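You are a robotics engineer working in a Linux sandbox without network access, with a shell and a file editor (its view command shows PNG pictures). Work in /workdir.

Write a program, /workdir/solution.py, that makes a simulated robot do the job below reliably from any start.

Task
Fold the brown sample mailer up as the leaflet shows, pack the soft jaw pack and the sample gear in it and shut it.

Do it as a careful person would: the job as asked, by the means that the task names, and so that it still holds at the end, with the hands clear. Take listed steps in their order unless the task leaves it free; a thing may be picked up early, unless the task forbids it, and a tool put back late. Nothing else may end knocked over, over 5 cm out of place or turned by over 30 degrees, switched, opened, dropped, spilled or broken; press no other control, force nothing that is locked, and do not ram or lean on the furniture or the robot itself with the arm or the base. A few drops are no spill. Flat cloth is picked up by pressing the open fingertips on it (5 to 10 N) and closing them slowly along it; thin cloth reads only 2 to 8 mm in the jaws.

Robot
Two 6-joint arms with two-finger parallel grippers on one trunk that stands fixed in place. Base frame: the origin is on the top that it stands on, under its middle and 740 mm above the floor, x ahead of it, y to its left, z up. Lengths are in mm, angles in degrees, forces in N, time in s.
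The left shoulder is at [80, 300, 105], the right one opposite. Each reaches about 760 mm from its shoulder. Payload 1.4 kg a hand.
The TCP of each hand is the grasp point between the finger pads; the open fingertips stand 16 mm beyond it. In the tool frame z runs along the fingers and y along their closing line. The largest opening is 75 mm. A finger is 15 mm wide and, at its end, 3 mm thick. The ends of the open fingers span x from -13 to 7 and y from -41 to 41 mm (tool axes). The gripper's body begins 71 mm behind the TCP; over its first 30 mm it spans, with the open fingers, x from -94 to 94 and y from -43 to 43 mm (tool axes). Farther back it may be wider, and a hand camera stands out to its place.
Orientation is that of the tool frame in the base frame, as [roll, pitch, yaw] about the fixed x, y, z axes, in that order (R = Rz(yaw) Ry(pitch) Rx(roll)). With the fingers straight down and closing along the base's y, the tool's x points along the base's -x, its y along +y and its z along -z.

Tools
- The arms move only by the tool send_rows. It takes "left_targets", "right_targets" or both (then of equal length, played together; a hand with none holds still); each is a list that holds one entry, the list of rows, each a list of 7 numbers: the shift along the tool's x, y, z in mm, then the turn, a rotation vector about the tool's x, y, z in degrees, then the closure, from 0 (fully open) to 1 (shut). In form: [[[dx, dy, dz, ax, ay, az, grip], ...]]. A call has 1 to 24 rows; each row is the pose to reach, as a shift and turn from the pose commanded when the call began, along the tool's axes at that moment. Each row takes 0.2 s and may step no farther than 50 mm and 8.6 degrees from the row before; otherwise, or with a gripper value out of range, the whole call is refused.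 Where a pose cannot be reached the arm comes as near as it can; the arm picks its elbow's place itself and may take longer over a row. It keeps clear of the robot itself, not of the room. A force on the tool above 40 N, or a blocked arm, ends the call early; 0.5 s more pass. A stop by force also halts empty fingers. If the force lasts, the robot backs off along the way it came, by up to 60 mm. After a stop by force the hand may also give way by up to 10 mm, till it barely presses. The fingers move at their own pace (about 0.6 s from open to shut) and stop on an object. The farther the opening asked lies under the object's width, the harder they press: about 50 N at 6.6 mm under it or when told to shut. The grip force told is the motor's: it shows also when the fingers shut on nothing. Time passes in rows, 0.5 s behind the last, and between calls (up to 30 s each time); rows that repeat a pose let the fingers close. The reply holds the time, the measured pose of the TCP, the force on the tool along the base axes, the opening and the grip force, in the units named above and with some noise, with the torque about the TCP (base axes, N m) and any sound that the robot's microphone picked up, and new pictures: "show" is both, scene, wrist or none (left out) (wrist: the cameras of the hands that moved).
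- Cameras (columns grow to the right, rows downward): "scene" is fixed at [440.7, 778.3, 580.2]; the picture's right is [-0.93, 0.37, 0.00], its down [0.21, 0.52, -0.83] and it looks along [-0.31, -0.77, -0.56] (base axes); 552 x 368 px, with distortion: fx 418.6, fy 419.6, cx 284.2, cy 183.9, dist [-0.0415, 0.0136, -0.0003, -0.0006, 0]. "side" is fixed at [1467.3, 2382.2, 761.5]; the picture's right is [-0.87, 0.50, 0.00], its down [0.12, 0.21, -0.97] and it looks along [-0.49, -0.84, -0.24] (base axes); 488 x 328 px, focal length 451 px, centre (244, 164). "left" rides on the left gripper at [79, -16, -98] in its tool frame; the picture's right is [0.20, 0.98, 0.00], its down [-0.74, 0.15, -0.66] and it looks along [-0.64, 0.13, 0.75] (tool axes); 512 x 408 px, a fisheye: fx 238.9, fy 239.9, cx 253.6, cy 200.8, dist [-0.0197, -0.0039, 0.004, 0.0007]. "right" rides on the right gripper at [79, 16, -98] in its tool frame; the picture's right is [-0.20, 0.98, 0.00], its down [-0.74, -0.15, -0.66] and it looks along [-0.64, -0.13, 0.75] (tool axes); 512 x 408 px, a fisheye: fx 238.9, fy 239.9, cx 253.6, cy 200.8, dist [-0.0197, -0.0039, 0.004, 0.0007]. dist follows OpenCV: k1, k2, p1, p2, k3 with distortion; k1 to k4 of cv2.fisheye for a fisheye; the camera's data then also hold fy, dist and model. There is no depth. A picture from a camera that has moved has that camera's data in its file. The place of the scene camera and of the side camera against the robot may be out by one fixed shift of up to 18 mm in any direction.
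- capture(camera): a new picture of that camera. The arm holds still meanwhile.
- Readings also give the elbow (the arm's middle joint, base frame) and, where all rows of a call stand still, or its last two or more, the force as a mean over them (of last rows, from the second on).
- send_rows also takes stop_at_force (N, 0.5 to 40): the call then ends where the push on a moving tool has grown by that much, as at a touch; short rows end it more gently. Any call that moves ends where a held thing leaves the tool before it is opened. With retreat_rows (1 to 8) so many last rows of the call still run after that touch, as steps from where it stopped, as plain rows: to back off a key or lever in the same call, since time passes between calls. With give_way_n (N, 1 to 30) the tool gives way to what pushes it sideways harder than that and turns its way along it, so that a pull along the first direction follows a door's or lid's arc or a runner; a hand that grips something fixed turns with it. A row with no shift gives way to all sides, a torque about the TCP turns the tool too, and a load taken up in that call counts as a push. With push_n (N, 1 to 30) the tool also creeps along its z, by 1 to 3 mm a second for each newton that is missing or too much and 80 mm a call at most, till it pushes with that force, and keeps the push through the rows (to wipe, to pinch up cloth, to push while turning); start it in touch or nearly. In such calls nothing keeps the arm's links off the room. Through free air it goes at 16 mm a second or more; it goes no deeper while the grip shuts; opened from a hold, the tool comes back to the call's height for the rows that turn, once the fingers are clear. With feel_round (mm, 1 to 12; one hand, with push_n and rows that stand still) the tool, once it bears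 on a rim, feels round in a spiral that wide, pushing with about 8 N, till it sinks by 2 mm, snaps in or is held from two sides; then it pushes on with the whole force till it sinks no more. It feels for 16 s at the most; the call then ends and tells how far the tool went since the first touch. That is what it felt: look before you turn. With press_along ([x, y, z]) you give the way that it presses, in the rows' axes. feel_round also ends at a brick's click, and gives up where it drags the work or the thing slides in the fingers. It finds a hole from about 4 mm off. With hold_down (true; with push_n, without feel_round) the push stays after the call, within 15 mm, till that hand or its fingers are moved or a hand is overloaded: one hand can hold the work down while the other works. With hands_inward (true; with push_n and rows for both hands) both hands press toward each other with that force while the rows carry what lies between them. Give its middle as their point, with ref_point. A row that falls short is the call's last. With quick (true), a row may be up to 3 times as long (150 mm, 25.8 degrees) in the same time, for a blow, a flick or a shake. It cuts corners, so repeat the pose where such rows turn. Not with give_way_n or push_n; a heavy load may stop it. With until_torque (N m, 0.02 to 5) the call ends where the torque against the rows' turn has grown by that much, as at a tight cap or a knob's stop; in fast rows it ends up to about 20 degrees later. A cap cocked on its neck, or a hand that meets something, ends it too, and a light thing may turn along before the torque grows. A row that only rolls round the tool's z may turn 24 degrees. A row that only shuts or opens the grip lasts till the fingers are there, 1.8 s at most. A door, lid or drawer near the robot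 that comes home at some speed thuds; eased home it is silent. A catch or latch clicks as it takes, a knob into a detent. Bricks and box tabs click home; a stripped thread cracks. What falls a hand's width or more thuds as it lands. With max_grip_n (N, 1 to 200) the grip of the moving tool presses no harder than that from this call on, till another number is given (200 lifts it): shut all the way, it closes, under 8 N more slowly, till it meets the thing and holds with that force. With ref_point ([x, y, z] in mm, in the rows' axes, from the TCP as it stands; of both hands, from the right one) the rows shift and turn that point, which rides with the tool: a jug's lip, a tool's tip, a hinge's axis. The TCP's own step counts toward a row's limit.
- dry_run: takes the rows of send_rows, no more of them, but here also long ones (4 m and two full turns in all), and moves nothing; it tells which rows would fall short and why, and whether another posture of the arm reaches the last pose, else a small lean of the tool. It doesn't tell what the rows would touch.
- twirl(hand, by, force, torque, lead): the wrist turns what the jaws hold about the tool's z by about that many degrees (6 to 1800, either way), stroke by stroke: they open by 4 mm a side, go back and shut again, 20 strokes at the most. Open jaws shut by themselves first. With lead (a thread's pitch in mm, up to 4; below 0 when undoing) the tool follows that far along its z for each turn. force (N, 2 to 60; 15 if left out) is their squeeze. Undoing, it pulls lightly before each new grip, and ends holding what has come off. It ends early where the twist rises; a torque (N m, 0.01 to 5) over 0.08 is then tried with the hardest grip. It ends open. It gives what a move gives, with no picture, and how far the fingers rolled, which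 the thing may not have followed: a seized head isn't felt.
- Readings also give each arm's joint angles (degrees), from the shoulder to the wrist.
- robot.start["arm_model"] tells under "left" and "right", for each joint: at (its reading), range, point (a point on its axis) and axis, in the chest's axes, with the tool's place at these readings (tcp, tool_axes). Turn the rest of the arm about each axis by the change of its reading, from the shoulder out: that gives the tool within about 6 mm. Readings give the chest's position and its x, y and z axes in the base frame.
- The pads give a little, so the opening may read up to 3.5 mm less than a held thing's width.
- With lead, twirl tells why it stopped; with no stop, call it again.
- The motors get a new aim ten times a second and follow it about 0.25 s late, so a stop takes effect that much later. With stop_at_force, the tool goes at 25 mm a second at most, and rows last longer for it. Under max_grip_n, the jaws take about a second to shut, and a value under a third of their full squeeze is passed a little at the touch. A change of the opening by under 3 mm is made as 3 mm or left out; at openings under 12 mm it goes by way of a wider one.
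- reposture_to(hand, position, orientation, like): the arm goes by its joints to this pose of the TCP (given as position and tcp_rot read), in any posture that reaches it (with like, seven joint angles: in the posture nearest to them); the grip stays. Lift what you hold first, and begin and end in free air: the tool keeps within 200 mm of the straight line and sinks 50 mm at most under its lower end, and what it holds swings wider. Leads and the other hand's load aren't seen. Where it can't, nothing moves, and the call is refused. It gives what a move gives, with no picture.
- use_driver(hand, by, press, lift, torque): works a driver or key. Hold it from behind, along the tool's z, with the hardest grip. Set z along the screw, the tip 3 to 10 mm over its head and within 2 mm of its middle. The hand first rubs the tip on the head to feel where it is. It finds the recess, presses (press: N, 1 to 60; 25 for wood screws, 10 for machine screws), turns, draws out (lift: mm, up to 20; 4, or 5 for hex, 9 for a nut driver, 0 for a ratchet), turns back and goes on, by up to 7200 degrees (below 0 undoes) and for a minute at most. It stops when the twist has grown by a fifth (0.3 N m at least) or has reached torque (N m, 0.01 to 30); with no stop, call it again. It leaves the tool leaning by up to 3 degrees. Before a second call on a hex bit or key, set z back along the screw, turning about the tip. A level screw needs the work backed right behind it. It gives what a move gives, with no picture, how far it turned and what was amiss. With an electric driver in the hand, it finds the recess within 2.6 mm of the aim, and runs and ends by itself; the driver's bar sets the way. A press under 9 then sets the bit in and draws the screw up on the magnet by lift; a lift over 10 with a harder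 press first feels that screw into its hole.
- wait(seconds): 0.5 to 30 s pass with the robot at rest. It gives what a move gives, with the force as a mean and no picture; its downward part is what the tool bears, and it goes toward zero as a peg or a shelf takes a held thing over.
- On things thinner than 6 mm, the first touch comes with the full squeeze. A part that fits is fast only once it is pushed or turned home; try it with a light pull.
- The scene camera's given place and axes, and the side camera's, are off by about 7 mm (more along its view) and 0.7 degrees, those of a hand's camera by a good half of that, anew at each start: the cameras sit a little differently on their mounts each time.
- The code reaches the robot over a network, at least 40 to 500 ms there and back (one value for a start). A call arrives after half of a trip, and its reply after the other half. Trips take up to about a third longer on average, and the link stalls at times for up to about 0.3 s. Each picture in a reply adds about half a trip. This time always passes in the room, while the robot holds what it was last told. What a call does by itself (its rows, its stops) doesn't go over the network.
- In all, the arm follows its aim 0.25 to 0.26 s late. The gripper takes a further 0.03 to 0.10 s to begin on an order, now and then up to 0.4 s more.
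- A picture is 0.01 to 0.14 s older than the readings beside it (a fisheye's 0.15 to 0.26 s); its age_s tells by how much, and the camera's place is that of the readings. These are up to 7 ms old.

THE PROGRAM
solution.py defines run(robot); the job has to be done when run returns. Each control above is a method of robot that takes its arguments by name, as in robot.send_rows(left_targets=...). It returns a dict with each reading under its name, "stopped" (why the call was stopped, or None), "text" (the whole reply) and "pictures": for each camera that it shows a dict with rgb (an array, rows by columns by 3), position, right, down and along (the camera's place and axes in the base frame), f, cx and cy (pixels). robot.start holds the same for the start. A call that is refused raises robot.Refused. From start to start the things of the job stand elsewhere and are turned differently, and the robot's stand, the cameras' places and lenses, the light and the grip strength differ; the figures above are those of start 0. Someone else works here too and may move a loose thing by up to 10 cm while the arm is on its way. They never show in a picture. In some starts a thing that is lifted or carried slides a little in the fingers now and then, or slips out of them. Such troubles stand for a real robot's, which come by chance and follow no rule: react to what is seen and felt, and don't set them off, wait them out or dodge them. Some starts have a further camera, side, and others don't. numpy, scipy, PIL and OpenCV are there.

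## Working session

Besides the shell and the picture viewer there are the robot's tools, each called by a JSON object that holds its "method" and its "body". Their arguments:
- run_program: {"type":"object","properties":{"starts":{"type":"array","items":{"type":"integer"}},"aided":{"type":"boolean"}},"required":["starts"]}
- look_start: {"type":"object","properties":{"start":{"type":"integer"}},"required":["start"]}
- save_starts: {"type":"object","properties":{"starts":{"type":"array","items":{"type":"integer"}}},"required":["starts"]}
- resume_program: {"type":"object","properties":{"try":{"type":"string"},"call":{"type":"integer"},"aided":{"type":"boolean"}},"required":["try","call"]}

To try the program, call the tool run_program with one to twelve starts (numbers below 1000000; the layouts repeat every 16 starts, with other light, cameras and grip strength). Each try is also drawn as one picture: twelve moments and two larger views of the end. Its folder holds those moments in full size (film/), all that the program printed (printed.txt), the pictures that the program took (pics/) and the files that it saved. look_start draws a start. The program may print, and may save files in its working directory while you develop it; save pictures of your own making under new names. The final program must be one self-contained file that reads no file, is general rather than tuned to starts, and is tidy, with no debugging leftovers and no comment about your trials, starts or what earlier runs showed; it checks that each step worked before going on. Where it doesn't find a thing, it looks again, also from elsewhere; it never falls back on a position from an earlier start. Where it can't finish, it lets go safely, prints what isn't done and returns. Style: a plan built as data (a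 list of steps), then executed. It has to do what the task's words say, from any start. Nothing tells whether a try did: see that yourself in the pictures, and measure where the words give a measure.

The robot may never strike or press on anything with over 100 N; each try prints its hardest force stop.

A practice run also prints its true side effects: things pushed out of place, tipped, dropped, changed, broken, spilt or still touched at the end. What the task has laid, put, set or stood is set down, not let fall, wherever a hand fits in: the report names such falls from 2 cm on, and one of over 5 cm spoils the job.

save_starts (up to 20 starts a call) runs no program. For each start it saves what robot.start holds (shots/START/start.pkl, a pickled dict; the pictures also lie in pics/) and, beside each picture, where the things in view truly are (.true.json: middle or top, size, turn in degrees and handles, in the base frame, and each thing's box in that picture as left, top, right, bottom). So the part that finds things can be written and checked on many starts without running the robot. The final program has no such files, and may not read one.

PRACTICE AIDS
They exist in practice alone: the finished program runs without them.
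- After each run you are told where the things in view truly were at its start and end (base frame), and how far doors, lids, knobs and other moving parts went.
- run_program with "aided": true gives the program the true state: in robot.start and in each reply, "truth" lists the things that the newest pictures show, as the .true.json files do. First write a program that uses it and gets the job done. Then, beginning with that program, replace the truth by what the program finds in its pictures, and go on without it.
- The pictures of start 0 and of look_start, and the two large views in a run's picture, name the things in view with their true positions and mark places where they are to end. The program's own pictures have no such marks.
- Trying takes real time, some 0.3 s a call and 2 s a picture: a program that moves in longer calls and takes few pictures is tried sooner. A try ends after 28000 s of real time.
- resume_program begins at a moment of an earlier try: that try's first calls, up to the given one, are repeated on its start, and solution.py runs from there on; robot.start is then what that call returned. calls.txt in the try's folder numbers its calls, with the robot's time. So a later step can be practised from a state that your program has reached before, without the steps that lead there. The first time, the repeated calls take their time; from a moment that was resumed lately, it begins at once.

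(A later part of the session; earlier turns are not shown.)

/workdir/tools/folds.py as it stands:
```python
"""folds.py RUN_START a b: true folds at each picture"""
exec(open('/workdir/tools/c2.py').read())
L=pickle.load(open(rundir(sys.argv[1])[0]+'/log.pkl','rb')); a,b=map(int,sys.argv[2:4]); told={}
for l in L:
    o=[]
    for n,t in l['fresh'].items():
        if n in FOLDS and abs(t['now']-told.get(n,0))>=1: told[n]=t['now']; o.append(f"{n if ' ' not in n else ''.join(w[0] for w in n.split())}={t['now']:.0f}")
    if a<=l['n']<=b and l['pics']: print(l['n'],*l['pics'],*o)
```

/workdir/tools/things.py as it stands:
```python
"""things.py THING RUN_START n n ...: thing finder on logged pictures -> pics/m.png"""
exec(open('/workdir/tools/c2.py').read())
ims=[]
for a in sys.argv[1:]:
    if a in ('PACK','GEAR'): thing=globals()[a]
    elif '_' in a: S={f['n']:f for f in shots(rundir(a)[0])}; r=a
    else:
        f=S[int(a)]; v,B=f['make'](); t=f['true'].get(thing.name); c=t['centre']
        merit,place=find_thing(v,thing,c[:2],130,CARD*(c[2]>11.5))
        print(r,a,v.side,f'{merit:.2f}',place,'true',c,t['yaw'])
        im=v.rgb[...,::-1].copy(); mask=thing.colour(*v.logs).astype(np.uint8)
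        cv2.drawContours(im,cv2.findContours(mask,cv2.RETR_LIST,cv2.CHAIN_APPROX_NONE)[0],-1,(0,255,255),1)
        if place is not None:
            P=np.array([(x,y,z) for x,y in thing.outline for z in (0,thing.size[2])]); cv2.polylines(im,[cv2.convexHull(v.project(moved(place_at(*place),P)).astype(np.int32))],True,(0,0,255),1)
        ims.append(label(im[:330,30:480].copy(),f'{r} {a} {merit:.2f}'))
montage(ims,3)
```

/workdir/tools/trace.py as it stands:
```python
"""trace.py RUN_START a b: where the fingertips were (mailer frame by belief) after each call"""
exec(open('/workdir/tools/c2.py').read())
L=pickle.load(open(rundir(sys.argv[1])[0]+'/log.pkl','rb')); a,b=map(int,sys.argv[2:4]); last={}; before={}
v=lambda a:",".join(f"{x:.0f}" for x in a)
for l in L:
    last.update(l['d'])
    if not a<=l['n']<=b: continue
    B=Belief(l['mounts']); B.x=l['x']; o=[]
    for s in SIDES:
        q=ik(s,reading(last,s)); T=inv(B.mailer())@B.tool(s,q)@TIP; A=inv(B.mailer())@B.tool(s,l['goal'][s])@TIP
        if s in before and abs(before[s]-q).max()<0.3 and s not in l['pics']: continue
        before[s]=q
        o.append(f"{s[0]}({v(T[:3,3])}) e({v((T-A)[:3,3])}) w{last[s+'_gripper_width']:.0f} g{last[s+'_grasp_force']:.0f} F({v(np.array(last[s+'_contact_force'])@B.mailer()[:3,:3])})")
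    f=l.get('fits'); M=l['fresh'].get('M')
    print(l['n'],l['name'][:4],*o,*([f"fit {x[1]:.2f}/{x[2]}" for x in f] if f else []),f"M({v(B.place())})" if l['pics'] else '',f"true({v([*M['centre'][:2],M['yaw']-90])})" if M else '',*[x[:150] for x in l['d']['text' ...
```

{"method": "run_program", "body": {"starts": [8,9,11,12], "aided": true}}

```text
start 8: the program ran to its end; ended at 1038 s after 456 calls; force stops 0; side effects: none; picture: runs/083_start8/film.png
truly, at the start (base frame, mm): brown sample mailer middle [221.0, 63.0, 2.0], turned 56.0 degrees; soft jaw pack middle [207.0, 379.0, 10.0], turned 68.0 degrees; brown sample mailer inside top [217.0, 66.0, 3.0], turned 56.0 degrees; sample gear middle [336.0, -236.0, 9.0], turned -166.0 degrees; knurled work stop middle [210.0, 585.0, 7.0], turned 90.0 degrees; thumb nut middle [315.0, -388.0, 7.0], turned 90.0 degrees; chuck piston middle [220.0, 675.0, 19.0], turned 90.0 degrees; chuck cover middle [85.0, 620.0, 12.0], turned 110.0 degrees; thumb nut middle [250.0, -388.0, 7.0], turned 90.0 degrees; saddle clamp middle [255.0, -468.0, 8.0], turned 97.0 degrees; ribbed hand grip middle [165.0, -379.0, 24.0], turned 90.0 degrees; knob holder middle [165.0, -378.0, 4.0], turned 90.0 degrees; brown sample mailer right lid wing middle [138.0, 251.0, 2.0], turned to 0.0 degrees (shut 90.0, open 0.0); brown sample mailer left front ear middle [225.0, -84.0, 2.0], turned to -0.0 degrees (shut 90.0, open 0.0); saddle clamp middle [255.0, -543.0, 8.0], turned 85.0 degrees; half shell middle [165.0, -468.0, 8.0], turned 84.0 degrees
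truly, at the end (base frame, mm): brown sample mailer middle [293.0, -2.0, 2.0], turned -90.0 degrees; soft jaw pack middle [297.0, 30.0, 13.0], turned 1.0 degrees; brown sample mailer inside top [297.0, -2.0, 3.0], turned -90.0 degrees; sample gear middle [298.0, -36.0, 12.0], turned -90.0 degrees; thumb nut middle [315.0, -388.0, 7.0], turned 90.0 degrees; thumb nut middle [250.0, -388.0, 7.0], turned 90.0 degrees; ribbed hand grip middle [165.0, -379.0, 24.0], turned 90.0 degrees; knob holder middle [165.0, -378.0, 4.0], turned 90.0 degrees; saddle clamp middle [255.0, -468.0, 8.0], turned 97.0 degrees; brown sample mailer right wall top middle [293.0, -98.0, 63.0], turned to 89.7 degrees (shut 90.0, open 0.0); brown sample mailer left wall top middle [293.0, 93.0, 63.0], turned to 86.5 degrees (shut 90.0, open 0.0); brown sample mailer right outer wall middle [293.0, -101.0, 32.0], turned to 89.5 degrees (shut 90.0, open 0.0); brown sample mailer left outer wall middle [293.0, 96.0, 32.0], turned to 89.6 degrees (shut 90.0, open 0.0); brown sample mailer right front ear middle [261.0, -98.0, 31.0], turned to 89.5 degrees (shut 90.0, open 0.0); brown sample mailer right inner wall middle [293.0, -94.0, 33.0], turned to 89.6 degrees (shut 90.0, open 0.0); brown sample mailer right lid wing middle [294.0, -88.0, 38.0], turned to 94.6 degrees (shut 90.0, open 0.0)
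truly, parts that move: brown sample mailer right lid wing turns from 90 (shut) to 0 (open) degrees: 0 at the start, 0 to 164.5 on the way, 94.6 at the end; brown sample mailer left front ear turns from 90 (shut) to 0 (open) degrees: -0 at the start, -0 to 151.2 on the way, 89.5 at the end; brown sample mailer right outer wall turns from 90 (shut) to 0 (open) degrees: -0 at the start, -0.2 to 90.4 on the way, 89.5 at the end; brown sample mailer right wall top turns from 90 (shut) to 0 (open) degrees: 0 at the start, -1 to 97.7 on the way, 89.7 at the end; brown sample mailer right inner wall turns from 90 (shut) to 0 (open) degrees: 0 at the start, 0 to 104.7 on the way, 89.6 at the end; brown sample mailer right back ear turns from 90 (shut) to 0 (open) degrees: 0 at the start, -43.3 to 157.4 on the way, 89.5 at the end; brown sample mailer right front ear turns from 90 (shut) to 0 (open) degrees: -0 at the start, -0 to 151.8 on the way, 89.5 at the end; brown sample mailer back wall turns from 90 (shut) to 0 (open) degrees: -0 at the start, -0.1 to 151 on the way, 91.1 at the end
0 lid=8 tuck=16 
   102 left r(-200,-55,20) e(0,0,-2) w0.0 back=44 lid=1 
   104 in r(-103,-56,24) e(1,-1,-1) w0.0  
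   108 squashed r(-17,-54,22) e(-7,1,-2) w0.0 back=147 lid=-35 tuck=13 lbe=-28 rbe=-28 rw=-6 
   110 squashed r(-17,-54,22) e(-7,1,-2) w0.0 
7@145 back=80 lid=-20 tuck=13 lbe=-25 ri=13 rbe=-25 rw=-1 carry left [-1, 35, 8] 15/23 carry right [-1, -35, 8] 5/5 left [  36.  -225.7] -1 at-2.0 at-6.4 w56.2 z0.3 w56.0 g14.0
  failed 157 right [ 36.  225.7] 1 at-2.6 at-11.9 w53.0 z0.2 w51.6 g0.0 shifted [12. 18. -5.] 0.58
  failed 168 right [ 36.  225.7] 1 at-0.5 at-3.3 w55.4 z0.5 w51.4 g0.1
8@179 li=13 right [ 36.  225.7] 1 at-2.3 at-9.5 w56.8 z0.1 w56.2 g11.4
  failed 206 front=62 back=77 lfe=86[82] lbe=91 carry right [-1, -35, 8] 2/2
9@219 lfe=90
10@239 back=66[74] rfe=88 rbe=89 237l:0.50/466
11@277 back=87 244l:0.53/431 
   253 righted r(-21,96,19) e(0,-1,-6) w2.6 front=87 back=89 
   259 clamped r(-1,96,13) e(1,-1,-1) w2.2 back=86 lbe=89 walls 87.6 86.7 
   264 roll5 l(26,-105,71) e(-0,-1,-0) w61.2 ro=90 rt=6 ri=22 
   266 roll9 l(-35,-85,22) e(-1,10,1) w24.2 rt=97 ri=65 
   268 squeezed l(-37,-92,24) e(-3,3,4) w8.4 rt=70 ri=110 270!heard: click, click 
   271 pressed l(-34,-96,9) e(-0,-1,-2) w9.4 rt=87 ri=94
12@301 rt=86[91] walls 89.2 87.9 
   288 roll5 r(28,104,71) e(1,0,-0) w60.4 lo=90 lt=8 li=22 
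   290 roll9 r(-35,85,23) e(-1,-10,2) w24.0 lt=97 li=65 
   292 squeezed r(-37,93,24) e(-3,-2,4) w8.6 lt=76 li=105 294!heard: click, click 
   295 pressed r(-33,96,8) e(1,1,-3) w9.4 lt=91 li=90
13@331 rt=86 pack 0.91 [ 0. -3.] pack 0.91 [ 0. -3.] aside [290. 350.   0.] pack 0.88 [-4. -2.] pack 0.84 [-6.  0.] z50 w44.8 inside 0.85
Could not pack the sample gear yet: the sample gear is not where it was.
  338 
Could not pack the sample gear yet: the sample gear is not where it was.
  355 inside 0.00 inside 0.00
14@385 inside 0.00 inside 0.00 gear 0.92 [-1.  4.] gear 0.92 [0. 0.] z52 w51.6 inside 0.91
15@401 lid=-17 tuck=9 lw=95 
   397 wing held r(-62,60,131) e(2,1,-2) w16.8 back=91 lid=-11 tuck=2 lw=164
16@417 lid=-16 tuck=9 rw=91 
   413 wing held l(-63,-60,133) e(1,-1,-0) w17.2 lid=-11 tuck=3 rw=159
17@434 lid=-21 tuck=60 holder [-11.  -96.   61.8] 
   429 bent r(-90,10,165) e(2,-2,3) w2.0 front=90 back=88 lid=-26 tuck=104 rfe=90
18@456 lid=91 tuck=88 holder [-10.7 -97.2  62. ] 
   445 shut5 r(30,6,108) e(4,1,-1) w35.6 lid=54 tuck=107 
   447 shut7 r(34,5,86) e(1,0,1) w38.8 lid=66 tuck=111
The mailer is folded, packed and shut.
real 1074s cpu 47s

start 9: the program ran to its end; ended at 988 s after 435 calls; force stops 0; side effects: none; picture: runs/083_start9/film.png
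truly, at the start (base frame, mm): brown sample mailer middle [239.0, 95.0, 2.0], turned 111.0 degrees; soft jaw pack middle [331.0, 374.0, 10.0], turned -71.0 degrees; brown sample mailer inside top [235.0, 93.0, 3.0], turned 111.0 degrees; sample gear middle [151.0, -178.0, 9.0], turned 19.0 degrees; thumb nut middle [315.0, -388.0, 7.0], turned 90.0 degrees; brown sample mailer right front ear middle [276.0, 237.0, 2.0], turned to -0.0 degrees (shut 90.0, open 0.0); thumb nut middle [250.0, -388.0, 7.0], turned 90.0 degrees; brown sample mailer front wall middle [320.0, 126.0, 2.0], turned to 0.0 degrees (shut 90.0, open 0.0); brown sample mailer right outer wall middle [193.0, 215.0, 2.0], turned to -0.0 degrees (shut 90.0, open 0.0); saddle clamp middle [255.0, -468.0, 8.0], turned 97.0 degrees; brown sample mailer right wall top middle [181.0, 247.0, 2.0], turned to 0.0 degrees (shut 90.0, open 0.0); brown sample mailer right inner wall middle [169.0, 278.0, 2.0], turned to 0.0 degrees (shut 90.0, open 0.0); brown sample mailer left inner wall middle [309.0, -88.0, 2.0], turned to 0.0 degrees (shut 90.0, open 0.0); ribbed hand grip middle [165.0, -379.0, 24.0], turned 90.0 degrees; knob holder middle [165.0, -378.0, 4.0], turned 90.0 degrees; brown sample mailer left wall top middle [297.0, -57.0, 2.0], turned to 0.0 degrees (shut 90.0, open 0.0)
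truly, at the end (base frame, mm): brown sample mailer middle [300.0, 5.0, 2.0], turned -91.0 degrees; soft jaw pack middle [302.0, 37.0, 13.0], turned -1.0 degrees; brown sample mailer inside top [304.0, 5.0, 3.0], turned -91.0 degrees; sample gear middle [302.0, -28.0, 12.0], turned 76.0 degrees; thumb nut middle [315.0, -388.0, 7.0], turned 90.0 degrees; thumb nut middle [250.0, -388.0, 7.0], turned 90.0 degrees; ribbed hand grip middle [165.0, -379.0, 24.0], turned 90.0 degrees; knob holder middle [165.0, -378.0, 4.0], turned 90.0 degrees; saddle clamp middle [255.0, -468.0, 8.0], turned 97.0 degrees; brown sample mailer left wall top middle [302.0, 100.0, 63.0], turned to 81.7 degrees (shut 90.0, open 0.0); brown sample mailer right wall top middle [298.0, -90.0, 63.0], turned to 89.4 degrees (shut 90.0, open 0.0); brown sample mailer left outer wall middle [302.0, 103.0, 32.0], turned to 89.6 degrees (shut 90.0, open 0.0); brown sample mailer left front ear middle [270.0, 101.0, 31.0], turned to 89.5 degrees (shut 90.0, open 0.0); brown sample mailer left inner wall middle [302.0, 96.0, 34.0], turned to 97.6 degrees (shut 90.0, open 0.0); brown sample mailer right outer wall middle [298.0, -94.0, 32.0], turned to 89.5 degrees (shut 90.0, open 0.0); brown sample mailer left back ear middle [333.0, 99.0, 30.0], turned to 89.5 degrees (shut 90.0, open 0.0)
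truly, parts that move: brown sample mailer right front ear turns from 90 (shut) to 0 (open) degrees: -0 at the start, -0 to 150.9 on the way, 89.5 at the end; brown sample mailer front wall turns from 90 (shut) to 0 (open) degrees: 0 at the start, 0 to 131.3 on the way, 89.2 at the end; brown sample mailer right outer wall turns from 90 (shut) to 0 (open) degrees: -0 at the start, -0.2 to 90.4 on the way, 89.5 at the end; brown sample mailer right wall top turns from 90 (shut) to 0 (open) degrees: 0 at the start, -0.8 to 95.1 on the way, 89.4 at the end; brown sample mailer right inner wall turns from 90 (shut) to 0 (open) degrees: 0 at the start, 0 to 109.6 on the way, 89.6 at the end; brown sample mailer left inner wall turns from 90 (shut) to 0 (open) degrees: 0 at the start, 0 to 110.9 on the way, 97.6 at the end; brown sample mailer left wall top turns from 90 (shut) to 0 (open) degrees: 0 at the start, -0.9 to 98.1 on the way, 81.7 at the end; brown sample mailer right back ear turns from 90 (shut) to 0 (open) degrees: 0 at the start, -48.9 to 155.1 on the way, 89.5 at the end
right [-1, -35, 8] 5/5 left [  36.  -225.7] -1 at-1.4 at-6.3 w56.0 z0.6 w55.4 g13.0
  failed 153 right [ 36.  225.7] 1 at-5.4 w54.2 z-0.4 w51.2 g0.1
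  failed 164 right [ 36.  225.7] 1 at-0.1 at-4.5 w55.8 z-0.3 w51.8 g0.1
8@175 li=13 right [ 36.  225.7] 1 at-2.4 at-6.7 w55.8 z-0.1 w55.7 g8.3
9@195 front=67 lfe=88[83] lbe=90
10@215 back=68 lfe=88 rfe=88 rbe=91
11@300 rt=82[90] ri=98[90] 
   228 righted r(-23,95,20) e(-2,-2,-5) w2.6 front=88 back=90 
   234 clamped r(-2,97,13) e(0,1,-1) w2.2 back=88 lbe=88 walls 88.7 87.2 
   239 roll5 l(28,-104,70) e(1,-1,-1) w60.6 ro=90 rt=6 ri=21 
   241 roll9 l(-35,-85,23) e(-1,10,2) w26.0 rt=97 ri=64 
   243 squeezed l(-37,-92,25) e(-3,3,5) w8.6 lfe=90 rt=69 ri=111 
   246 pressed l(-33,-94,16) e(1,1,5) w8.6  
   248 freed l(-33,-94,16) e(1,1,5) w8.6 rt=71 ri=109 
   252 squeezed l(-43,-90,24) e(-9,5,13) w8.6 lbe=90 
   255 pressed l(-38,-92,16) e(-4,3,5) w8.6  
   257 freed l(-38,-92,16) e(-4,3,5) w8.6  
   261 squeezed l(-43,-90,24) e(-9,5,13) w8.6  
   264 pressed l(-38,-93,15) e(-4,2,4) w8.6  
   266 freed l(-38,-92,15) e(-4,3,4) w8.6  
   270 squeezed l(-44,-90,24) e(-10,5,13) w8.6  
   273 pressed l(-39,-92,15) e(-5,3,4) w8.6  
   275 freed l(-39,-92,15) e(-5,3,4) w8.6  
   279 squeezed l(-44,-91,24) e(-10,4,13) w8.6  
   282 pressed l(-39,-93,15) e(-5,2,4) w8.6  
   284 freed l(-39,-93,15) e(-5,2,4) w8.6  
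   288 squeezed l(-44,-90,24) e(-10,5,13) w8.6  
   291 pressed l(-39,-92,15) e(-5,3,4) w8.6  
   293 freed l(-39,-92,15) e(-5,3,4) w8.6  296!heard: click, click
12@324 walls 88.9 88.3 
   311 roll5 r(27,105,71) e(1,2,-0) w60.8 lo=90 lt=7 li=21 
   313 roll9 r(-34,87,22) e(-0,-8,1) w23.2 lt=95 li=67 
   315 squeezed r(-36,93,24) e(-2,-2,4) w8.5 lt=70 li=110 317!heard: click, click 
   318 pressed r(-32,97,7) e(2,2,-4) w9.4 lt=90 li=90
13@343 pack 0.98 [-2.  3.] pack 0.92 [0. 2.] z50 w44.8 inside 0.91
14@364 gear 0.93 [-1.  4.] gear 0.95 [-2.  1.] z53 w52.4 inside 0.92
15@380 lid=-18 tuck=9 lw=92 
   376 wing held r(-62,61,132) e(3,2,-1) w16.6 back=91 lid=-11 tuck=2 lw=161
16@396 lid=-18 tuck=9 rw=88 
   392 wing held l(-61,-62,131) e(3,-3,-2) w17.2 lid=-12 tuck=3 rw=155
17@413 lid=-22 tuck=61 holder [ -9.8 -97.1  62.1] 
   408 bent r(-91,10,165) e(1,-2,3) w2.2 back=88 lid=-27 tuck=105
18@435 lid=91 tuck=88 holder [ -9.5 -97.2  61.6] 
   424 shut5 r(29,7,109) e(3,2,-1) w36.2 front=90 lid=53 tuck=106 
   426 shut7 r(33,6,85) e(-1,3,0) w37.0 lid=67 tuck=113
The mailer is folded, packed and shut.
real 1083s cpu 38s

start 11: the program ran to its end; ended at 865 s after 411 calls; force stops 0; side effects: none; picture: runs/083_start11/film.png
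truly, at the start (base frame, mm): brown sample mailer middle [197.0, -1.0, 2.0], turned 115.0 degrees; soft jaw pack middle [230.0, 321.0, 10.0], turned -50.0 degrees; brown sample mailer inside top [194.0, -3.0, 3.0], turned 115.0 degrees; sample gear middle [228.0, -338.0, 9.0], turned -38.0 degrees; brown sample mailer left inner wall middle [281.0, -179.0, 2.0], turned to 0.0 degrees (shut 90.0, open 0.0); thumb nut middle [265.0, -438.0, 7.0], turned 90.0 degrees; brown sample mailer left wall top middle [267.0, -149.0, 2.0], turned to 0.0 degrees (shut 90.0, open 0.0); brown sample mailer right front ear middle [224.0, 144.0, 2.0], turned to -0.0 degrees (shut 90.0, open 0.0); brown sample mailer left outer wall middle [252.0, -118.0, 2.0], turned to -0.0 degrees (shut 90.0, open 0.0); brown sample mailer left front ear middle [326.0, -73.0, 2.0], turned to -0.0 degrees (shut 90.0, open 0.0); thumb nut middle [200.0, -438.0, 7.0], turned 90.0 degrees; brown sample mailer left back ear middle [171.0, -146.0, 2.0], turned to 0.0 degrees (shut 90.0, open 0.0); brown sample mailer front wall middle [276.0, 36.0, 2.0], turned to 0.0 degrees (shut 90.0, open 0.0); saddle clamp middle [205.0, -518.0, 8.0], turned 97.0 degrees; ribbed hand grip middle [115.0, -429.0, 24.0], turned 90.0 degrees; brown sample mailer right inner wall middle [114.0, 176.0, 2.0], turned to 0.0 degrees (shut 90.0, open 0.0)
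truly, at the end (base frame, mm): brown sample mailer middle [285.0, 2.0, 2.0], turned -90.0 degrees; soft jaw pack middle [292.0, 35.0, 13.0], turned 0.0 degrees; brown sample mailer inside top [289.0, 2.0, 3.0], turned -90.0 degrees; sample gear middle [293.0, -32.0, 12.0], turned 52.0 degrees; thumb nut middle [265.0, -438.0, 7.0], turned 90.0 degrees; thumb nut middle [200.0, -438.0, 7.0], turned 90.0 degrees; brown sample mailer right wall top middle [286.0, -93.0, 63.0], turned to 83.5 degrees (shut 90.0, open 0.0); brown sample mailer left wall top middle [285.0, 97.0, 63.0], turned to 86.2 degrees (shut 90.0, open 0.0); brown sample mailer right outer wall middle [286.0, -96.0, 32.0], turned to 89.6 degrees (shut 90.0, open 0.0); brown sample mailer left outer wall middle [285.0, 101.0, 32.0], turned to 89.6 degrees (shut 90.0, open 0.0); brown sample mailer right back ear middle [317.0, -93.0, 30.0], turned to 89.5 degrees (shut 90.0, open 0.0); brown sample mailer left back ear middle [316.0, 97.0, 30.0], turned to 89.5 degrees (shut 90.0, open 0.0); brown sample mailer right inner wall middle [286.0, -89.0, 33.0], turned to 95.8 degrees (shut 90.0, open 0.0); brown sample mailer right front ear middle [254.0, -93.0, 31.0], turned to 89.5 degrees (shut 90.0, open 0.0); brown sample mailer left inner wall middle [285.0, 93.0, 33.0], turned to 93.1 degrees (shut 90.0, open 0.0); brown sample mailer left front ear middle [253.0, 97.0, 31.0], turned to 89.5 degrees (shut 90.0, open 0.0)
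truly, parts that move: brown sample mailer left inner wall turns from 90 (shut) to 0 (open) degrees: 0 at the start, 0 to 109.8 on the way, 93.1 at the end; brown sample mailer left wall top turns from 90 (shut) to 0 (open) degrees: 0 at the start, -0.9 to 91.5 on the way, 86.2 at the end; brown sample mailer right front ear turns from 90 (shut) to 0 (open) degrees: -0 at the start, -0 to 152.7 on the way, 89.5 at the end; brown sample mailer left outer wall turns from 90 (shut) to 0 (open) degrees: -0 at the start, -0.2 to 90.4 on the way, 89.6 at the end; brown sample mailer left front ear turns from 90 (shut) to 0 (open) degrees: -0 at the start, -0 to 150.9 on the way, 89.5 at the end; brown sample mailer left back ear turns from 90 (shut) to 0 (open) degrees: 0 at the start, -36.1 to 154.2 on the way, 89.5 at the end; brown sample mailer front wall turns from 90 (shut) to 0 (open) degrees: 0 at the start, 0 to 127.8 on the way, 89.2 at the end; brown sample mailer right inner wall turns from 90 (shut) to 0 (open) degrees: 0 at the start, 0 to 110.4 on the way, 95.8 at the end
nt=6 left [117.5  70. ] -1 at-3.6 w60.7 z-0.6 w53.7 g0.0
3@76 front=20 left [117.5  70. ] -1 at-3.3 w61.9 z-0.7 w57.5 g11.1
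4@90 front=74[78] 
   83 butt l(72,50,6) e(-5,0,1) w75.0 front=24 
   85 50 l(53,51,32) e(-6,1,-1) w75.0 front=53
5@109 front=74 tuck=13 carry left [-1, -35, 8] 21/21 right [-283.    0.] 1 at-3.8 w54.4 z0.2 w51.3 g9.8
6@135 back=84 lid=-17[-21] tuck=12[5?] lbe=-28[-17] rbe=-28[-35?] rw=-6[0] 
   118 swung r(-46,-55,148) e(-2,-0,-2) w0.0 front=71 back=89 lid=8 tuck=15 
   120 left r(-201,-55,20) e(-1,0,-2) w0.0 back=44 lid=1 
   122 in r(-104,-57,26) e(-0,-2,0) w0.0  
   126 squashed r(-17,-54,24) e(-7,1,-0) w0.0 back=147 lid=-32 tuck=12 lbe=-28 rbe=-28 rw=-6 
   128 squashed r(-17,-54,24) e(-7,1,-1) w0.0 
7@163 back=78 lid=-17 tuck=12 lbe=-17 ri=13 rbe=-17 rw=-1 carry left [-1, 35, 8] 13/21 carry right [-1, -35, 8] 5/5 left [  36.  -225.7] -1 at-1.7 at-5.4 w55.4 z-0.1 w55.3 g15.9
8@174 li=11 right [ 36.  225.7] 1 at-3.8 w54.7 z-0.2 w54.7 g11.1
  failed 194 front=65 back=72 lfe=87[82] lbe=87
9@207 lfe=91[86]
10@227 back=65 rfe=87 rbe=89
11@264 lfe=90 lbe=87 
   240 righted r(-22,95,21) e(-1,-1,-4) w2.6 front=87 back=87 lbe=90 
   246 clamped r(1,98,13) e(3,1,-1) w2.2 back=84 lfe=88 lbe=88 walls 87.5 84.6 
   251 roll5 l(27,-104,71) e(0,-0,-0) w60.7 ro=90 rt=7 ri=22 rfe=90 
   253 roll9 l(-34,-87,23) e(-0,8,2) w22.1 rt=91 ri=72 
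   255 squeezed l(-36,-92,24) e(-2,3,4) w8.5 lbe=90 rt=70 ri=110 257!heard: click, click 
   258 pressed l(-33,-95,9) e(1,0,-2) w9.4 rt=87 ri=93
12@288 lt=84[90] li=97[90] walls 89.4 87.8 
   275 roll5 r(27,103,70) e(1,-0,-1) w60.9 lo=90 lt=9 li=24 lbe=90 
   277 roll9 r(-34,87,22) e(-0,-8,1) w23.5 back=88 lt=95 li=67 
   279 squeezed r(-36,92,23) e(-2,-3,3) w8.7 lt=70 li=110 281!heard: click, click 
   282 pressed r(-32,97,8) e(2,2,-3) w9.4 lt=83 li=97
13@307 pack 0.98 [-5. -5.] pack 0.95 [0. 0.] z50 w44.9 inside 0.91
14@340 gear 0.94 [-3.  4.] gear 0.96 [1. 3.] z52 w52.2 inside 0.93
15@356 tuck=9 lw=92 
   352 wing held r(-61,60,132) e(3,1,-1) w17.2 back=91 lid=-12 tuck=3 lw=159
16@372 tuck=9 rw=93 
   368 wing held l(-62,-61,131) e(2,-2,-1) w15.6 tuck=2 rw=161
17@389 lid=-18 tuck=60 holder [ -8.8 -97.5  61.9] 
   384 bent r(-91,11,165) e(0,-1,4) w2.4 front=90 back=87 lid=-26 tuck=105
18@411 back=91 lid=91 tuck=88 holder [ -8.5 -96.5  62.3] 
   400 shut5 r(30,8,107) e(4,3,-3) w37.1 lid=55 tuck=107 
   402 shut7 r(34,7,84) e(1,5,-2) w37.1 lid=68 tuck=113
The mailer is folded, packed and shut.
real 963s cpu 41s

start 12: the program ran to its end; ended at 1043 s after 460 calls; force stops 0; side effects: none; picture: runs/083_start12/film.png
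truly, at the start (base frame, mm): brown sample mailer middle [242.0, 49.0, 2.0], turned 63.0 degrees; soft jaw pack middle [238.0, 337.0, 10.0], turned 59.0 degrees; brown sample mailer inside top [239.0, 51.0, 3.0], turned 63.0 degrees; sample gear middle [55.0, -159.0, 9.0], turned -108.0 degrees; brown sample mailer right inner wall middle [330.0, 225.0, 2.0], turned to 0.0 degrees (shut 90.0, open 0.0); brown sample mailer right wall top middle [315.0, 195.0, 2.0], turned to 0.0 degrees (shut 90.0, open 0.0); brown sample mailer right outer wall middle [300.0, 165.0, 2.0], turned to -0.0 degrees (shut 90.0, open 0.0); brown sample mailer right front ear middle [372.0, 118.0, 2.0], turned to -0.0 degrees (shut 90.0, open 0.0); thumb nut middle [265.0, -438.0, 7.0], turned 90.0 degrees; brown sample mailer right back ear middle [219.0, 195.0, 2.0], turned to 0.0 degrees (shut 90.0, open 0.0); thumb nut middle [200.0, -438.0, 7.0], turned 90.0 degrees; brown sample mailer left front ear middle [265.0, -96.0, 2.0], turned to -0.0 degrees (shut 90.0, open 0.0); brown sample mailer right lid wing middle [136.0, 224.0, 2.0], turned to 0.0 degrees (shut 90.0, open 0.0); saddle clamp middle [205.0, -518.0, 8.0], turned 97.0 degrees; brown sample mailer front wall middle [320.0, 10.0, 2.0], turned to 0.0 degrees (shut 90.0, open 0.0); brown sample mailer left inner wall middle [155.0, -126.0, 2.0], turned to 0.0 degrees (shut 90.0, open 0.0)
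truly, at the end (base frame, mm): brown sample mailer middle [292.0, 6.0, 2.0], turned -92.0 degrees; soft jaw pack middle [297.0, 38.0, 13.0], turned -2.0 degrees; brown sample mailer inside top [296.0, 6.0, 3.0], turned -92.0 degrees; sample gear middle [295.0, -27.0, 12.0], turned -86.0 degrees; thumb nut middle [265.0, -438.0, 7.0], turned 90.0 degrees; thumb nut middle [200.0, -438.0, 7.0], turned 90.0 degrees; brown sample mailer left wall top middle [295.0, 102.0, 63.0], turned to 88.4 degrees (shut 90.0, open 0.0); brown sample mailer left outer wall middle [295.0, 105.0, 32.0], turned to 89.5 degrees (shut 90.0, open 0.0); brown sample mailer left front ear middle [263.0, 103.0, 31.0], turned to 89.5 degrees (shut 90.0, open 0.0); brown sample mailer left inner wall middle [295.0, 98.0, 33.0], turned to 90.9 degrees (shut 90.0, open 0.0); brown sample mailer left back ear middle [326.0, 100.0, 30.0], turned to 89.5 degrees (shut 90.0, open 0.0); brown sample mailer right wall top middle [289.0, -89.0, 63.0], turned to 89.3 degrees (shut 90.0, open 0.0); brown sample mailer left lid wing middle [295.0, 92.0, 38.0], turned to 93.3 degrees (shut 90.0, open 0.0); brown sample mailer right outer wall middle [289.0, -92.0, 32.0], turned to 89.5 degrees (shut 90.0, open 0.0); brown sample mailer right back ear middle [320.0, -90.0, 30.0], turned to 89.5 degrees (shut 90.0, open 0.0); brown sample mailer right inner wall middle [289.0, -85.0, 33.0], turned to 90.0 degrees (shut 90.0, open 0.0)
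truly, parts that move: brown sample mailer right inner wall turns from 90 (shut) to 0 (open) degrees: 0 at the start, 0 to 110.9 on the way, 90 at the end; brown sample mailer right wall top turns from 90 (shut) to 0 (open) degrees: 0 at the start, -1.5 to 96.8 on the way, 89.3 at the end; brown sample mailer right outer wall turns from 90 (shut) to 0 (open) degrees: -0 at the start, -0.2 to 90.4 on the way, 89.5 at the end; brown sample mailer right front ear turns from 90 (shut) to 0 (open) degrees: -0 at the start, -0 to 149.8 on the way, 89.5 at the end; brown sample mailer right back ear turns from 90 (shut) to 0 (open) degrees: 0 at the start, -70.5 to 151 on the way, 89.5 at the end; brown sample mailer left front ear turns from 90 (shut) to 0 (open) degrees: -0 at the start, -0 to 154.3 on the way, 89.5 at the end; brown sample mailer right lid wing turns from 90 (shut) to 0 (open) degrees: 0 at the start, 0 to 160.2 on the way, 93.3 at the end; brown sample mailer front wall turns from 90 (shut) to 0 (open) degrees: 0 at the start, 0 to 127.4 on the way, 89.2 at the end
,23) e(-7,2,-2) w0.0 back=147 lid=-35 tuck=13 lbe=-28 rbe=-28 rw=-6 
   120 squashed r(-17,-53,22) e(-7,2,-2) w0.0  shifted [ 0. -6. -5.] 0.66
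6@145 front=67[73] back=92 lid=-24 lbe=-70[-35?] rw=-1 
   134 in r(-71,-55,51) e(1,-0,-0) w0.0 front=67 lbe=-19 rbe=-19 rw=-1 
   138 squashed r(-10,-54,19) e(-0,1,-5) w0.0 back=158 lid=-48 lbe=-70 rbe=-66 rw=-6
7@173 front=74 back=85 lbe=-39 ri=13 rbe=-36 carry left [-1, 35, 8] 15/23 carry right [-1, -35, 8] 5/5 left [  36.  -225.7] -1 at-2.3 at-5.3 w56.3 z0.6 w56.0 g7.6
  failed 184 right [ 36.  225.7] 1 at-7.0 w52.5 z-0.1 w52.8 g0.2
8@195 li=11 right [ 36.  225.7] 1 shifted [0. 0. 1.] 0.79 at-1.4 at-3.4 w51.6 z0.2 w51.6 g5.8
9@215 front=64 back=75 tuck=13 lfe=87 lbe=88
10@235 back=70 rfe=89 rbe=93
  failed 259 front=74[70?] 
   248 righted r(-23,96,21) e(-1,-1,-4) w2.6 front=87 back=91 lbe=90 
   254 clamped r(0,97,13) e(2,0,-1) w2.3  walls 87.8 90.7
11@296 front=88 
   272 righted r(-21,97,25) e(2,0,-2) w2.6 front=88 back=87 
   278 clamped r(-0,98,13) e(2,1,-1) w2.3  walls 86.1 86.1 
   283 roll5 l(27,-104,71) e(0,-1,-1) w61.2 lfe=90 ro=90 rt=7 ri=21 
   285 roll9 l(-34,-86,22) e(-0,9,1) w23.8 rt=96 ri=65 rbe=89 
   287 squeezed l(-36,-92,23) e(-2,3,3) w8.7 rt=73 ri=107 289!heard: click, click 
   290 pressed l(-32,-95,8) e(2,0,-3) w9.3 rt=88 ri=92
12@320 walls 88.7 87.8 
   307 roll5 r(28,103,71) e(2,-0,-1) w61.2 lo=90 lt=7 li=22 
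   309 roll9 r(-33,86,22) e(1,-9,1) w23.5 lt=97 li=65 
   311 squeezed r(-35,92,24) e(-1,-3,4) w8.7 lt=69 li=111 313!heard: click, click 
   314 pressed r(-32,97,7) e(2,2,-4) w9.3 back=89 lt=90 li=90
13@338 pack 0.93 [-1. -3.] pack 0.86 [-1. -1.] z50 w44.7 inside 0.85
Could not pack the sample gear yet: the sample gear is not where it was.
  346 
Could not pack the sample gear yet: the sample gear is not where it was.
  361 inside 0.00 inside 0.00
14@389 inside 0.46 inside 0.00 gear 0.86 [-1.  0.] gear 0.96 [-1.  2.] z51 w52.2 inside 0.91
15@405 lid=-20 tuck=9 lw=93 
   401 wing held r(-61,60,132) e(4,1,-1) w16.8 back=91 lid=-12 tuck=3 lw=160
16@421 lid=-20 tuck=9 rw=93 
   417 wing held l(-61,-60,132) e(3,-1,-1) w16.8 lid=-11 tuck=3 rw=161
17@438 lid=-21 tuck=60 holder [ -9.1 -96.2  61.7] 
   433 bent r(-90,10,165) e(1,-2,4) w2.3 front=90 back=89 lid=-27 tuck=104
18@460 lid=91 tuck=88 holder [ -9.3 -97.2  61.6] 
   449 shut5 r(29,7,107) e(4,2,-2) w35.1 lid=54 tuck=107 
   451 shut7 r(34,6,84) e(1,3,-1) w38.3 lid=68 tuck=110
The mailer is folded, packed and shut.
real 1101s cpu 53s
```

```bash
cd /workdir && cat v2/things.py && cat tools/show2.py && sed -n '326,345p' runs/083_start8/calls.txt | cut -c1-150; python3 tools/trace.py 83_9 292 300
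```

```text
# ---------------------------------------------------------------- Finding the things to pack

# size: length, width (across the grip) and height. turns: the yaws of the hand, against the thing's own, that can grip it.
Thing = namedtuple("Thing", "name size outline turns colour")
PACK = Thing("soft jaw pack", (85, 45, 20), ((42.5, 22.5), (-42.5, 22.5), (-42.5, -22.5), (42.5, -22.5)), (0, 180),
             lambda r, g, b: (b - g > 0.15) & (b - r > 0.3))
GEAR = Thing("sample gear", (52, 52, 18), tuple((25 * np.cos(a), 25 * np.sin(a)) for a in np.arange(16) * np.pi / 8), range(0, 360, 10),
             lambda r, g, b: (g - b > 0.45) & (r - g > 0.05) | (abs(r - g - 0.05) < 0.07) & (g > 5.42))


def find_thing(view, thing, about, reach, floor=0.0):
    """Where the thing's shape covers its colour best, within reach of a point: how well (0 to 1), and its place."""
    mask = cv2.morphologyEx(thing.colour(*view.logs).astype(np.uint8), cv2.MORPH_CLOSE, np.ones((7, 7), np.uint8))
    corners = np.array([(x, y, floor + z) for x, y in thing.outline for z in (0, thing.size[2])])
    clear = (view.blind == 0) | (mask > 0)

    def shape(place, scale=1.0):
        image = np.zeros_like(mask)
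        uv = view.project(moved(place_at(*place), corners * (scale, scale, 1)))
        cv2.fillConvexPoly(image, cv2.convexHull(np.clip(8 * uv, -8000, 12000).astype(np.int32)), 1, shift=3)
        return image > 0

    def merit(place):
        inside = shape(place)
        both, size = np.count_nonzero(inside & blob), np.count_nonzero(inside)
        return both / (max(np.count_nonzero(inside & clear), 0.8 * size, 150) + np.count_nonzero(blob) - both)

    grid = np.stack(np.meshgrid(*[np.arange(c - reach, c + reach, 3.0) for c in about[:2]]), -1)
    plan = remapped(mask.astype(np.float32), view.project(np.dstack([grid, np.full(grid.shape[:2], floor + 0.7 * thing.size[2])])))
    peaks = cv2.GaussianBlur(plan, (0, 0), 4) - cv2.GaussianBlur(plan, (0, 0), 12)
    found = [(0, None)]
    while peaks.max() > 0.25 and len(found) < 5:
        centre = grid.reshape(-1, 2)[peaks.argmax()]
        peaks[norm(grid - centre, axis=2) < 45] = 0
        blob = (mask > 0) & np.any([shape((*centre, yaw), 1.6) for yaw in range(0, 180, 30)], 0)
        place = max((np.r_[centre, yaw] for yaw in range(0, 180, 20)), key=merit)
        for step in (8, 8, 4, 4, 2, 2, 1, 1):
            for axis in np.eye(3):
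                place = max((place + k * step * axis for k in (0, 1, -1)), key=merit)
        around = shape(place, 1.6) & ~shape(place) & clear
        on_table = around.any() and np.mean((view.brown + mask)[around] == 0) > 0.45
        found.append((merit(place) * (floor > 0 or on_table and not shape(place)[[0, -1]].any()), place))
    return max(found, key=lambda pair: pair[0])


def litter(view, spots, radius, besides):
    """The share of the table round each spot that isn't bare; what lies at the points besides doesn't count."""
    disc = np.array([(x, y) for x in range(-radius, radius + 1, 4) for y in range(-radius, radius + 1, 4) if np.hypot(x, y) <= radius])
    xy = spots[:, None] + disc
    tones = remapped(view.tones, view.project(np.dstack([xy, 0 * xy[..., 0]])))
    odd = (abs(tones - np.median(tones, (0, 1))) > (0.45, 0.25, 0.25)).any(2)
    return (odd & (norm(xy[:, :, None] - besides, axis=3).min(2) > 20)).mean(1)
"""show2.py cols scale [ov] RUN_START n n ... RUN_START n ...: hand pictures -> pics/m.png"""
exec(open('/workdir/tools/c2.py').read())
cols,sc=int(sys.argv[1]),float(sys.argv[2]); A=sys.argv[3:]; ims=[]; crop=[30,0,480,408]
for a in A:
    if a.startswith('crop='): crop=list(map(int,a[5:].split(',')))
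    elif '_' in a: S={f['n']:f for f in shots(rundir(a)[0])}; r=a
    elif a.isdigit():
        v,B=S[int(a)]['make'](after=True); im=overlay(v,B if 'ov' in A else None,sc)
        ims.append(label(im[int(crop[1]*sc):int(crop[3]*sc),int(crop[0]*sc):int(crop[2]*sc)].copy(),f'{r} {a} {v.side}'))
montage(ims,cols)
326 733.8 s send_rows
327 735.1 s send_rows
328 736.6 s send_rows
329 739.4 s send_rows
330 740.9 s send_rows
331 741.2 s capture
332 746.5 s send_rows
333 748.2 s send_rows
334 748.5 s capture
335 753.9 s send_rows
336 754.1 s capture
337 759.2 s send_rows
338 759.4 s capture
339 765.1 s send_rows
340 766.0 s send_rows
341 766.3 s capture
342 766.6 s capture
343 772.2 s send_rows
344 772.4 s capture
345 777.9 s send_rows
292 send l(-39,-92,15) e(-5,3,4) w9 g36 F(3,1,19) r(-6,96,15) e(-4,0,1) w3 g5 F(-1,-0,0)  
293 capt l(-39,-92,15) e(-5,3,4) w9 g36 F(3,1,19) M(289,10,179) true(300,8,-182)
294 send  
295 send l(-45,-90,23) e(-11,5,12) w9 g36 F(2,-1,6)  
296 send l(13,-94,57) e(-1,1,2) w40 g0 F(-0,1,-1) r(-4,97,15) e(-2,1,1) w3 g5 F(-0,0,-0)   heard: click, click
297 send r(22,96,75) e(-0,-0,1) w30 g0 F(-0,0,-0)  
298 send l(-10,-316,103) e(-3,-26,-17) w75 g0 F(1,0,-1)  
299 send l(-7,-289,122) e(-0,1,2) w75 g0 F(2,-1,-1)  
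300 capt l(-7,-289,122) e(-0,1,2) w75 g0 F(2,-1,-1) fit 0.97/215 M(289,10,179) true(297,8,-182)
```

```bash
cd /workdir && python3 tools/trace.py 83_8 332 385 | grep capt | cut -c1-120; python3 tools/trace.py 83_12 339 389 | grep capt | cut -c1-120; python3 tools/folds.py 83_9 226 300
```

```text
334 capt r(2,362,125) e(0,-0,0) w75 g0 F(-1,0,1) M(291,-2,180) true(290,-3,-180)
336 capt r(-6,29,115) e(-0,-3,0) w75 g0 F(-1,0,1) fit 0.84/364 M(291,-2,180) true(290,-3,-180)
338 capt r(12,348,70) e(3,-1,0) w66 g0 F(0,0,0) M(291,-2,180) true(290,-3,-180)
341 capt l(-8,-303,119) e(1,-0,-1) w75 g0 F(-0,1,-0) M(291,-2,180) true(290,-3,-180)
342 capt r(-8,298,118) e(1,0,-2) w75 g0 F(1,-0,-1) fit 0.81/131 fit 0.86/200 M(291,-2,180) true(290,-3,-180)
344 capt r(-7,27,109) e(-2,-3,-1) w75 g0 F(-0,1,-1) fit 0.80/395 M(291,-5,180) true(290,-3,-180)
347 capt l(-6,-28,110) e(-1,2,-0) w75 g0 F(0,-1,-0) fit 0.82/392 M(291,-4,180) true(290,-3,-180)
350 capt r(4,362,126) e(1,0,1) w75 g0 F(1,1,0) M(291,-3,180) true(290,-3,-180)
352 capt r(-6,30,114) e(-0,-2,-1) w75 g0 F(0,0,-2) fit 0.85/375 M(291,-3,180) true(290,-3,-180)
355 capt r(14,351,68) e(5,1,-2) w66 g0 F(-1,1,-0) M(291,-3,180) true(290,-3,-180)
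358 capt l(-9,-303,119) e(1,-0,-1) w75 g0 F(-0,-0,1) M(291,-3,180) true(290,-3,-180)
359 capt r(-8,298,120) e(-0,1,0) w75 g0 F(-1,-1,-0) fit 0.90/127 fit 0.87/201 M(291,-3,180) true(290,-3,-180)
361 capt r(-4,26,109) e(1,-4,-1) w75 g0 F(1,1,-0) fit 0.81/389 M(291,-6,180) true(290,-3,-180)
364 capt l(-8,-29,110) e(-3,1,-0) w75 g0 F(-1,-0,1) fit 0.81/394 M(291,-4,180) true(290,-3,-180)
367 capt r(2,362,125) e(0,1,-0) w75 g0 F(1,1,-1) M(291,-3,180) true(290,-3,-180)
369 capt r(-6,29,115) e(0,-3,0) w75 g0 F(0,1,0) fit 0.85/370 M(291,-3,180) true(290,-3,-180)
372 capt r(12,348,68) e(2,-1,-2) w67 g0 F(0,1,0) M(291,-3,180) true(290,-3,-180)
374 capt r(12,343,32) e(1,-1,-3) w67 g0 F(-1,0,0) M(291,-3,180) true(290,-3,-180)
385 capt r(-4,30,109) e(1,0,-1) w75 g0 F(0,0,-1) fit 0.80/400 M(291,-3,180) true(290,-3,-180)
341 capt r(-9,374,125) e(1,1,0) w75 g0 F(1,1,0) M(289,9,179) true(293,7,-182)
343 capt r(-6,30,115) e(-0,-2,0) w75 g0 F(-1,0,-1) fit 0.82/378 M(289,9,179) true(293,7,-182)
346 capt r(-34,395,67) e(2,-0,-3) w65 g0 F(0,-0,2) M(289,9,179) true(293,7,-182)
348 capt l(-1,-290,118) e(2,1,-2) w75 g0 F(-0,-0,0) M(289,9,179) true(293,7,-182)
349 capt r(-18,309,122) e(0,0,2) w75 g0 F(0,-0,-1) fit 0.83/193 fit 0.88/224 M(289,9,179) true(293,7,-182)
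351 capt l(-6,-28,110) e(-1,2,-0) w75 g0 F(-0,-1,0) fit 0.83/351 M(290,9,179) true(293,7,-182)
354 capt r(-5,28,110) e(0,-2,-0) w75 g0 F(1,0,-0) fit 0.81/378 M(289,9,179) true(293,7,-182)
356 capt r(-8,374,124) e(3,0,-1) w75 g0 F(-1,0,-0) M(289,9,179) true(293,7,-182)
358 capt r(-6,31,115) e(0,-1,0) w75 g0 F(0,-0,-0) fit 0.85/375 M(289,9,179) true(293,7,-182)
361 capt r(-32,396,68) e(3,-0,-2) w65 g0 F(-1,0,1) M(289,9,179) true(293,7,-182)
363 capt l(0,-290,118) e(4,1,-2) w75 g0 F(-0,0,0) M(289,9,179) true(293,7,-182)
364 capt r(-18,308,122) e(0,-1,2) w75 g0 F(0,-0,-1) fit 0.87/189 fit 0.89/227 M(289,9,179) true(293,7,-182)
366 capt l(-6,-27,110) e(-1,3,-0) w75 g0 F(0,-0,-0) fit 0.84/349 M(290,9,178) true(293,7,-182)
369 capt r(-5,28,111) e(-0,-2,1) w75 g0 F(-1,1,-1) fit 0.84/370 M(290,9,178) true(293,7,-182)
371 capt r(-8,374,125) e(2,0,-0) w75 g0 F(-1,0,0) M(290,9,178) true(293,7,-182)
373 capt r(-6,31,115) e(-0,-1,0) w75 g0 F(-1,-0,0) fit 0.83/382 M(290,9,178) true(293,7,-182)
376 capt r(-34,396,68) e(1,1,-2) w65 g0 F(-0,-1,1) M(289,9,179) true(293,7,-182)
378 capt r(-33,396,34) e(1,0,-1) w65 g0 F(-2,1,1) M(289,9,179) true(293,7,-182)
389 capt r(-5,30,109) e(-0,0,-1) w75 g0 F(0,1,0) fit 0.84/369 M(289,9,179) true(293,7,-182)
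228 right back=90
234 right lbe=88 back=88
236 left
239 left lfe=89 lbe=89 rt=6 ri=21 rfe=90 ro=90
241 left rbe=89 ri=64 ro=89 rt=97
243 left ri=111 ro=90 rt=69
246 left ri=110 rt=70
248 left ri=109 rt=71
252 left lbe=90
255 left
257 left
261 left
264 left ri=108 rt=72
266 left
270 left
273 left
275 left
279 left lfe=90
282 left
284 left
288 left
291 left
293 left
300 left lfe=88 rt=82 ri=98
```

```bash
cd /workdir && python3 tools/show2.py 3 1 83_8 338 355 372 83_12 346 361 376
```

```text
(no output)
```

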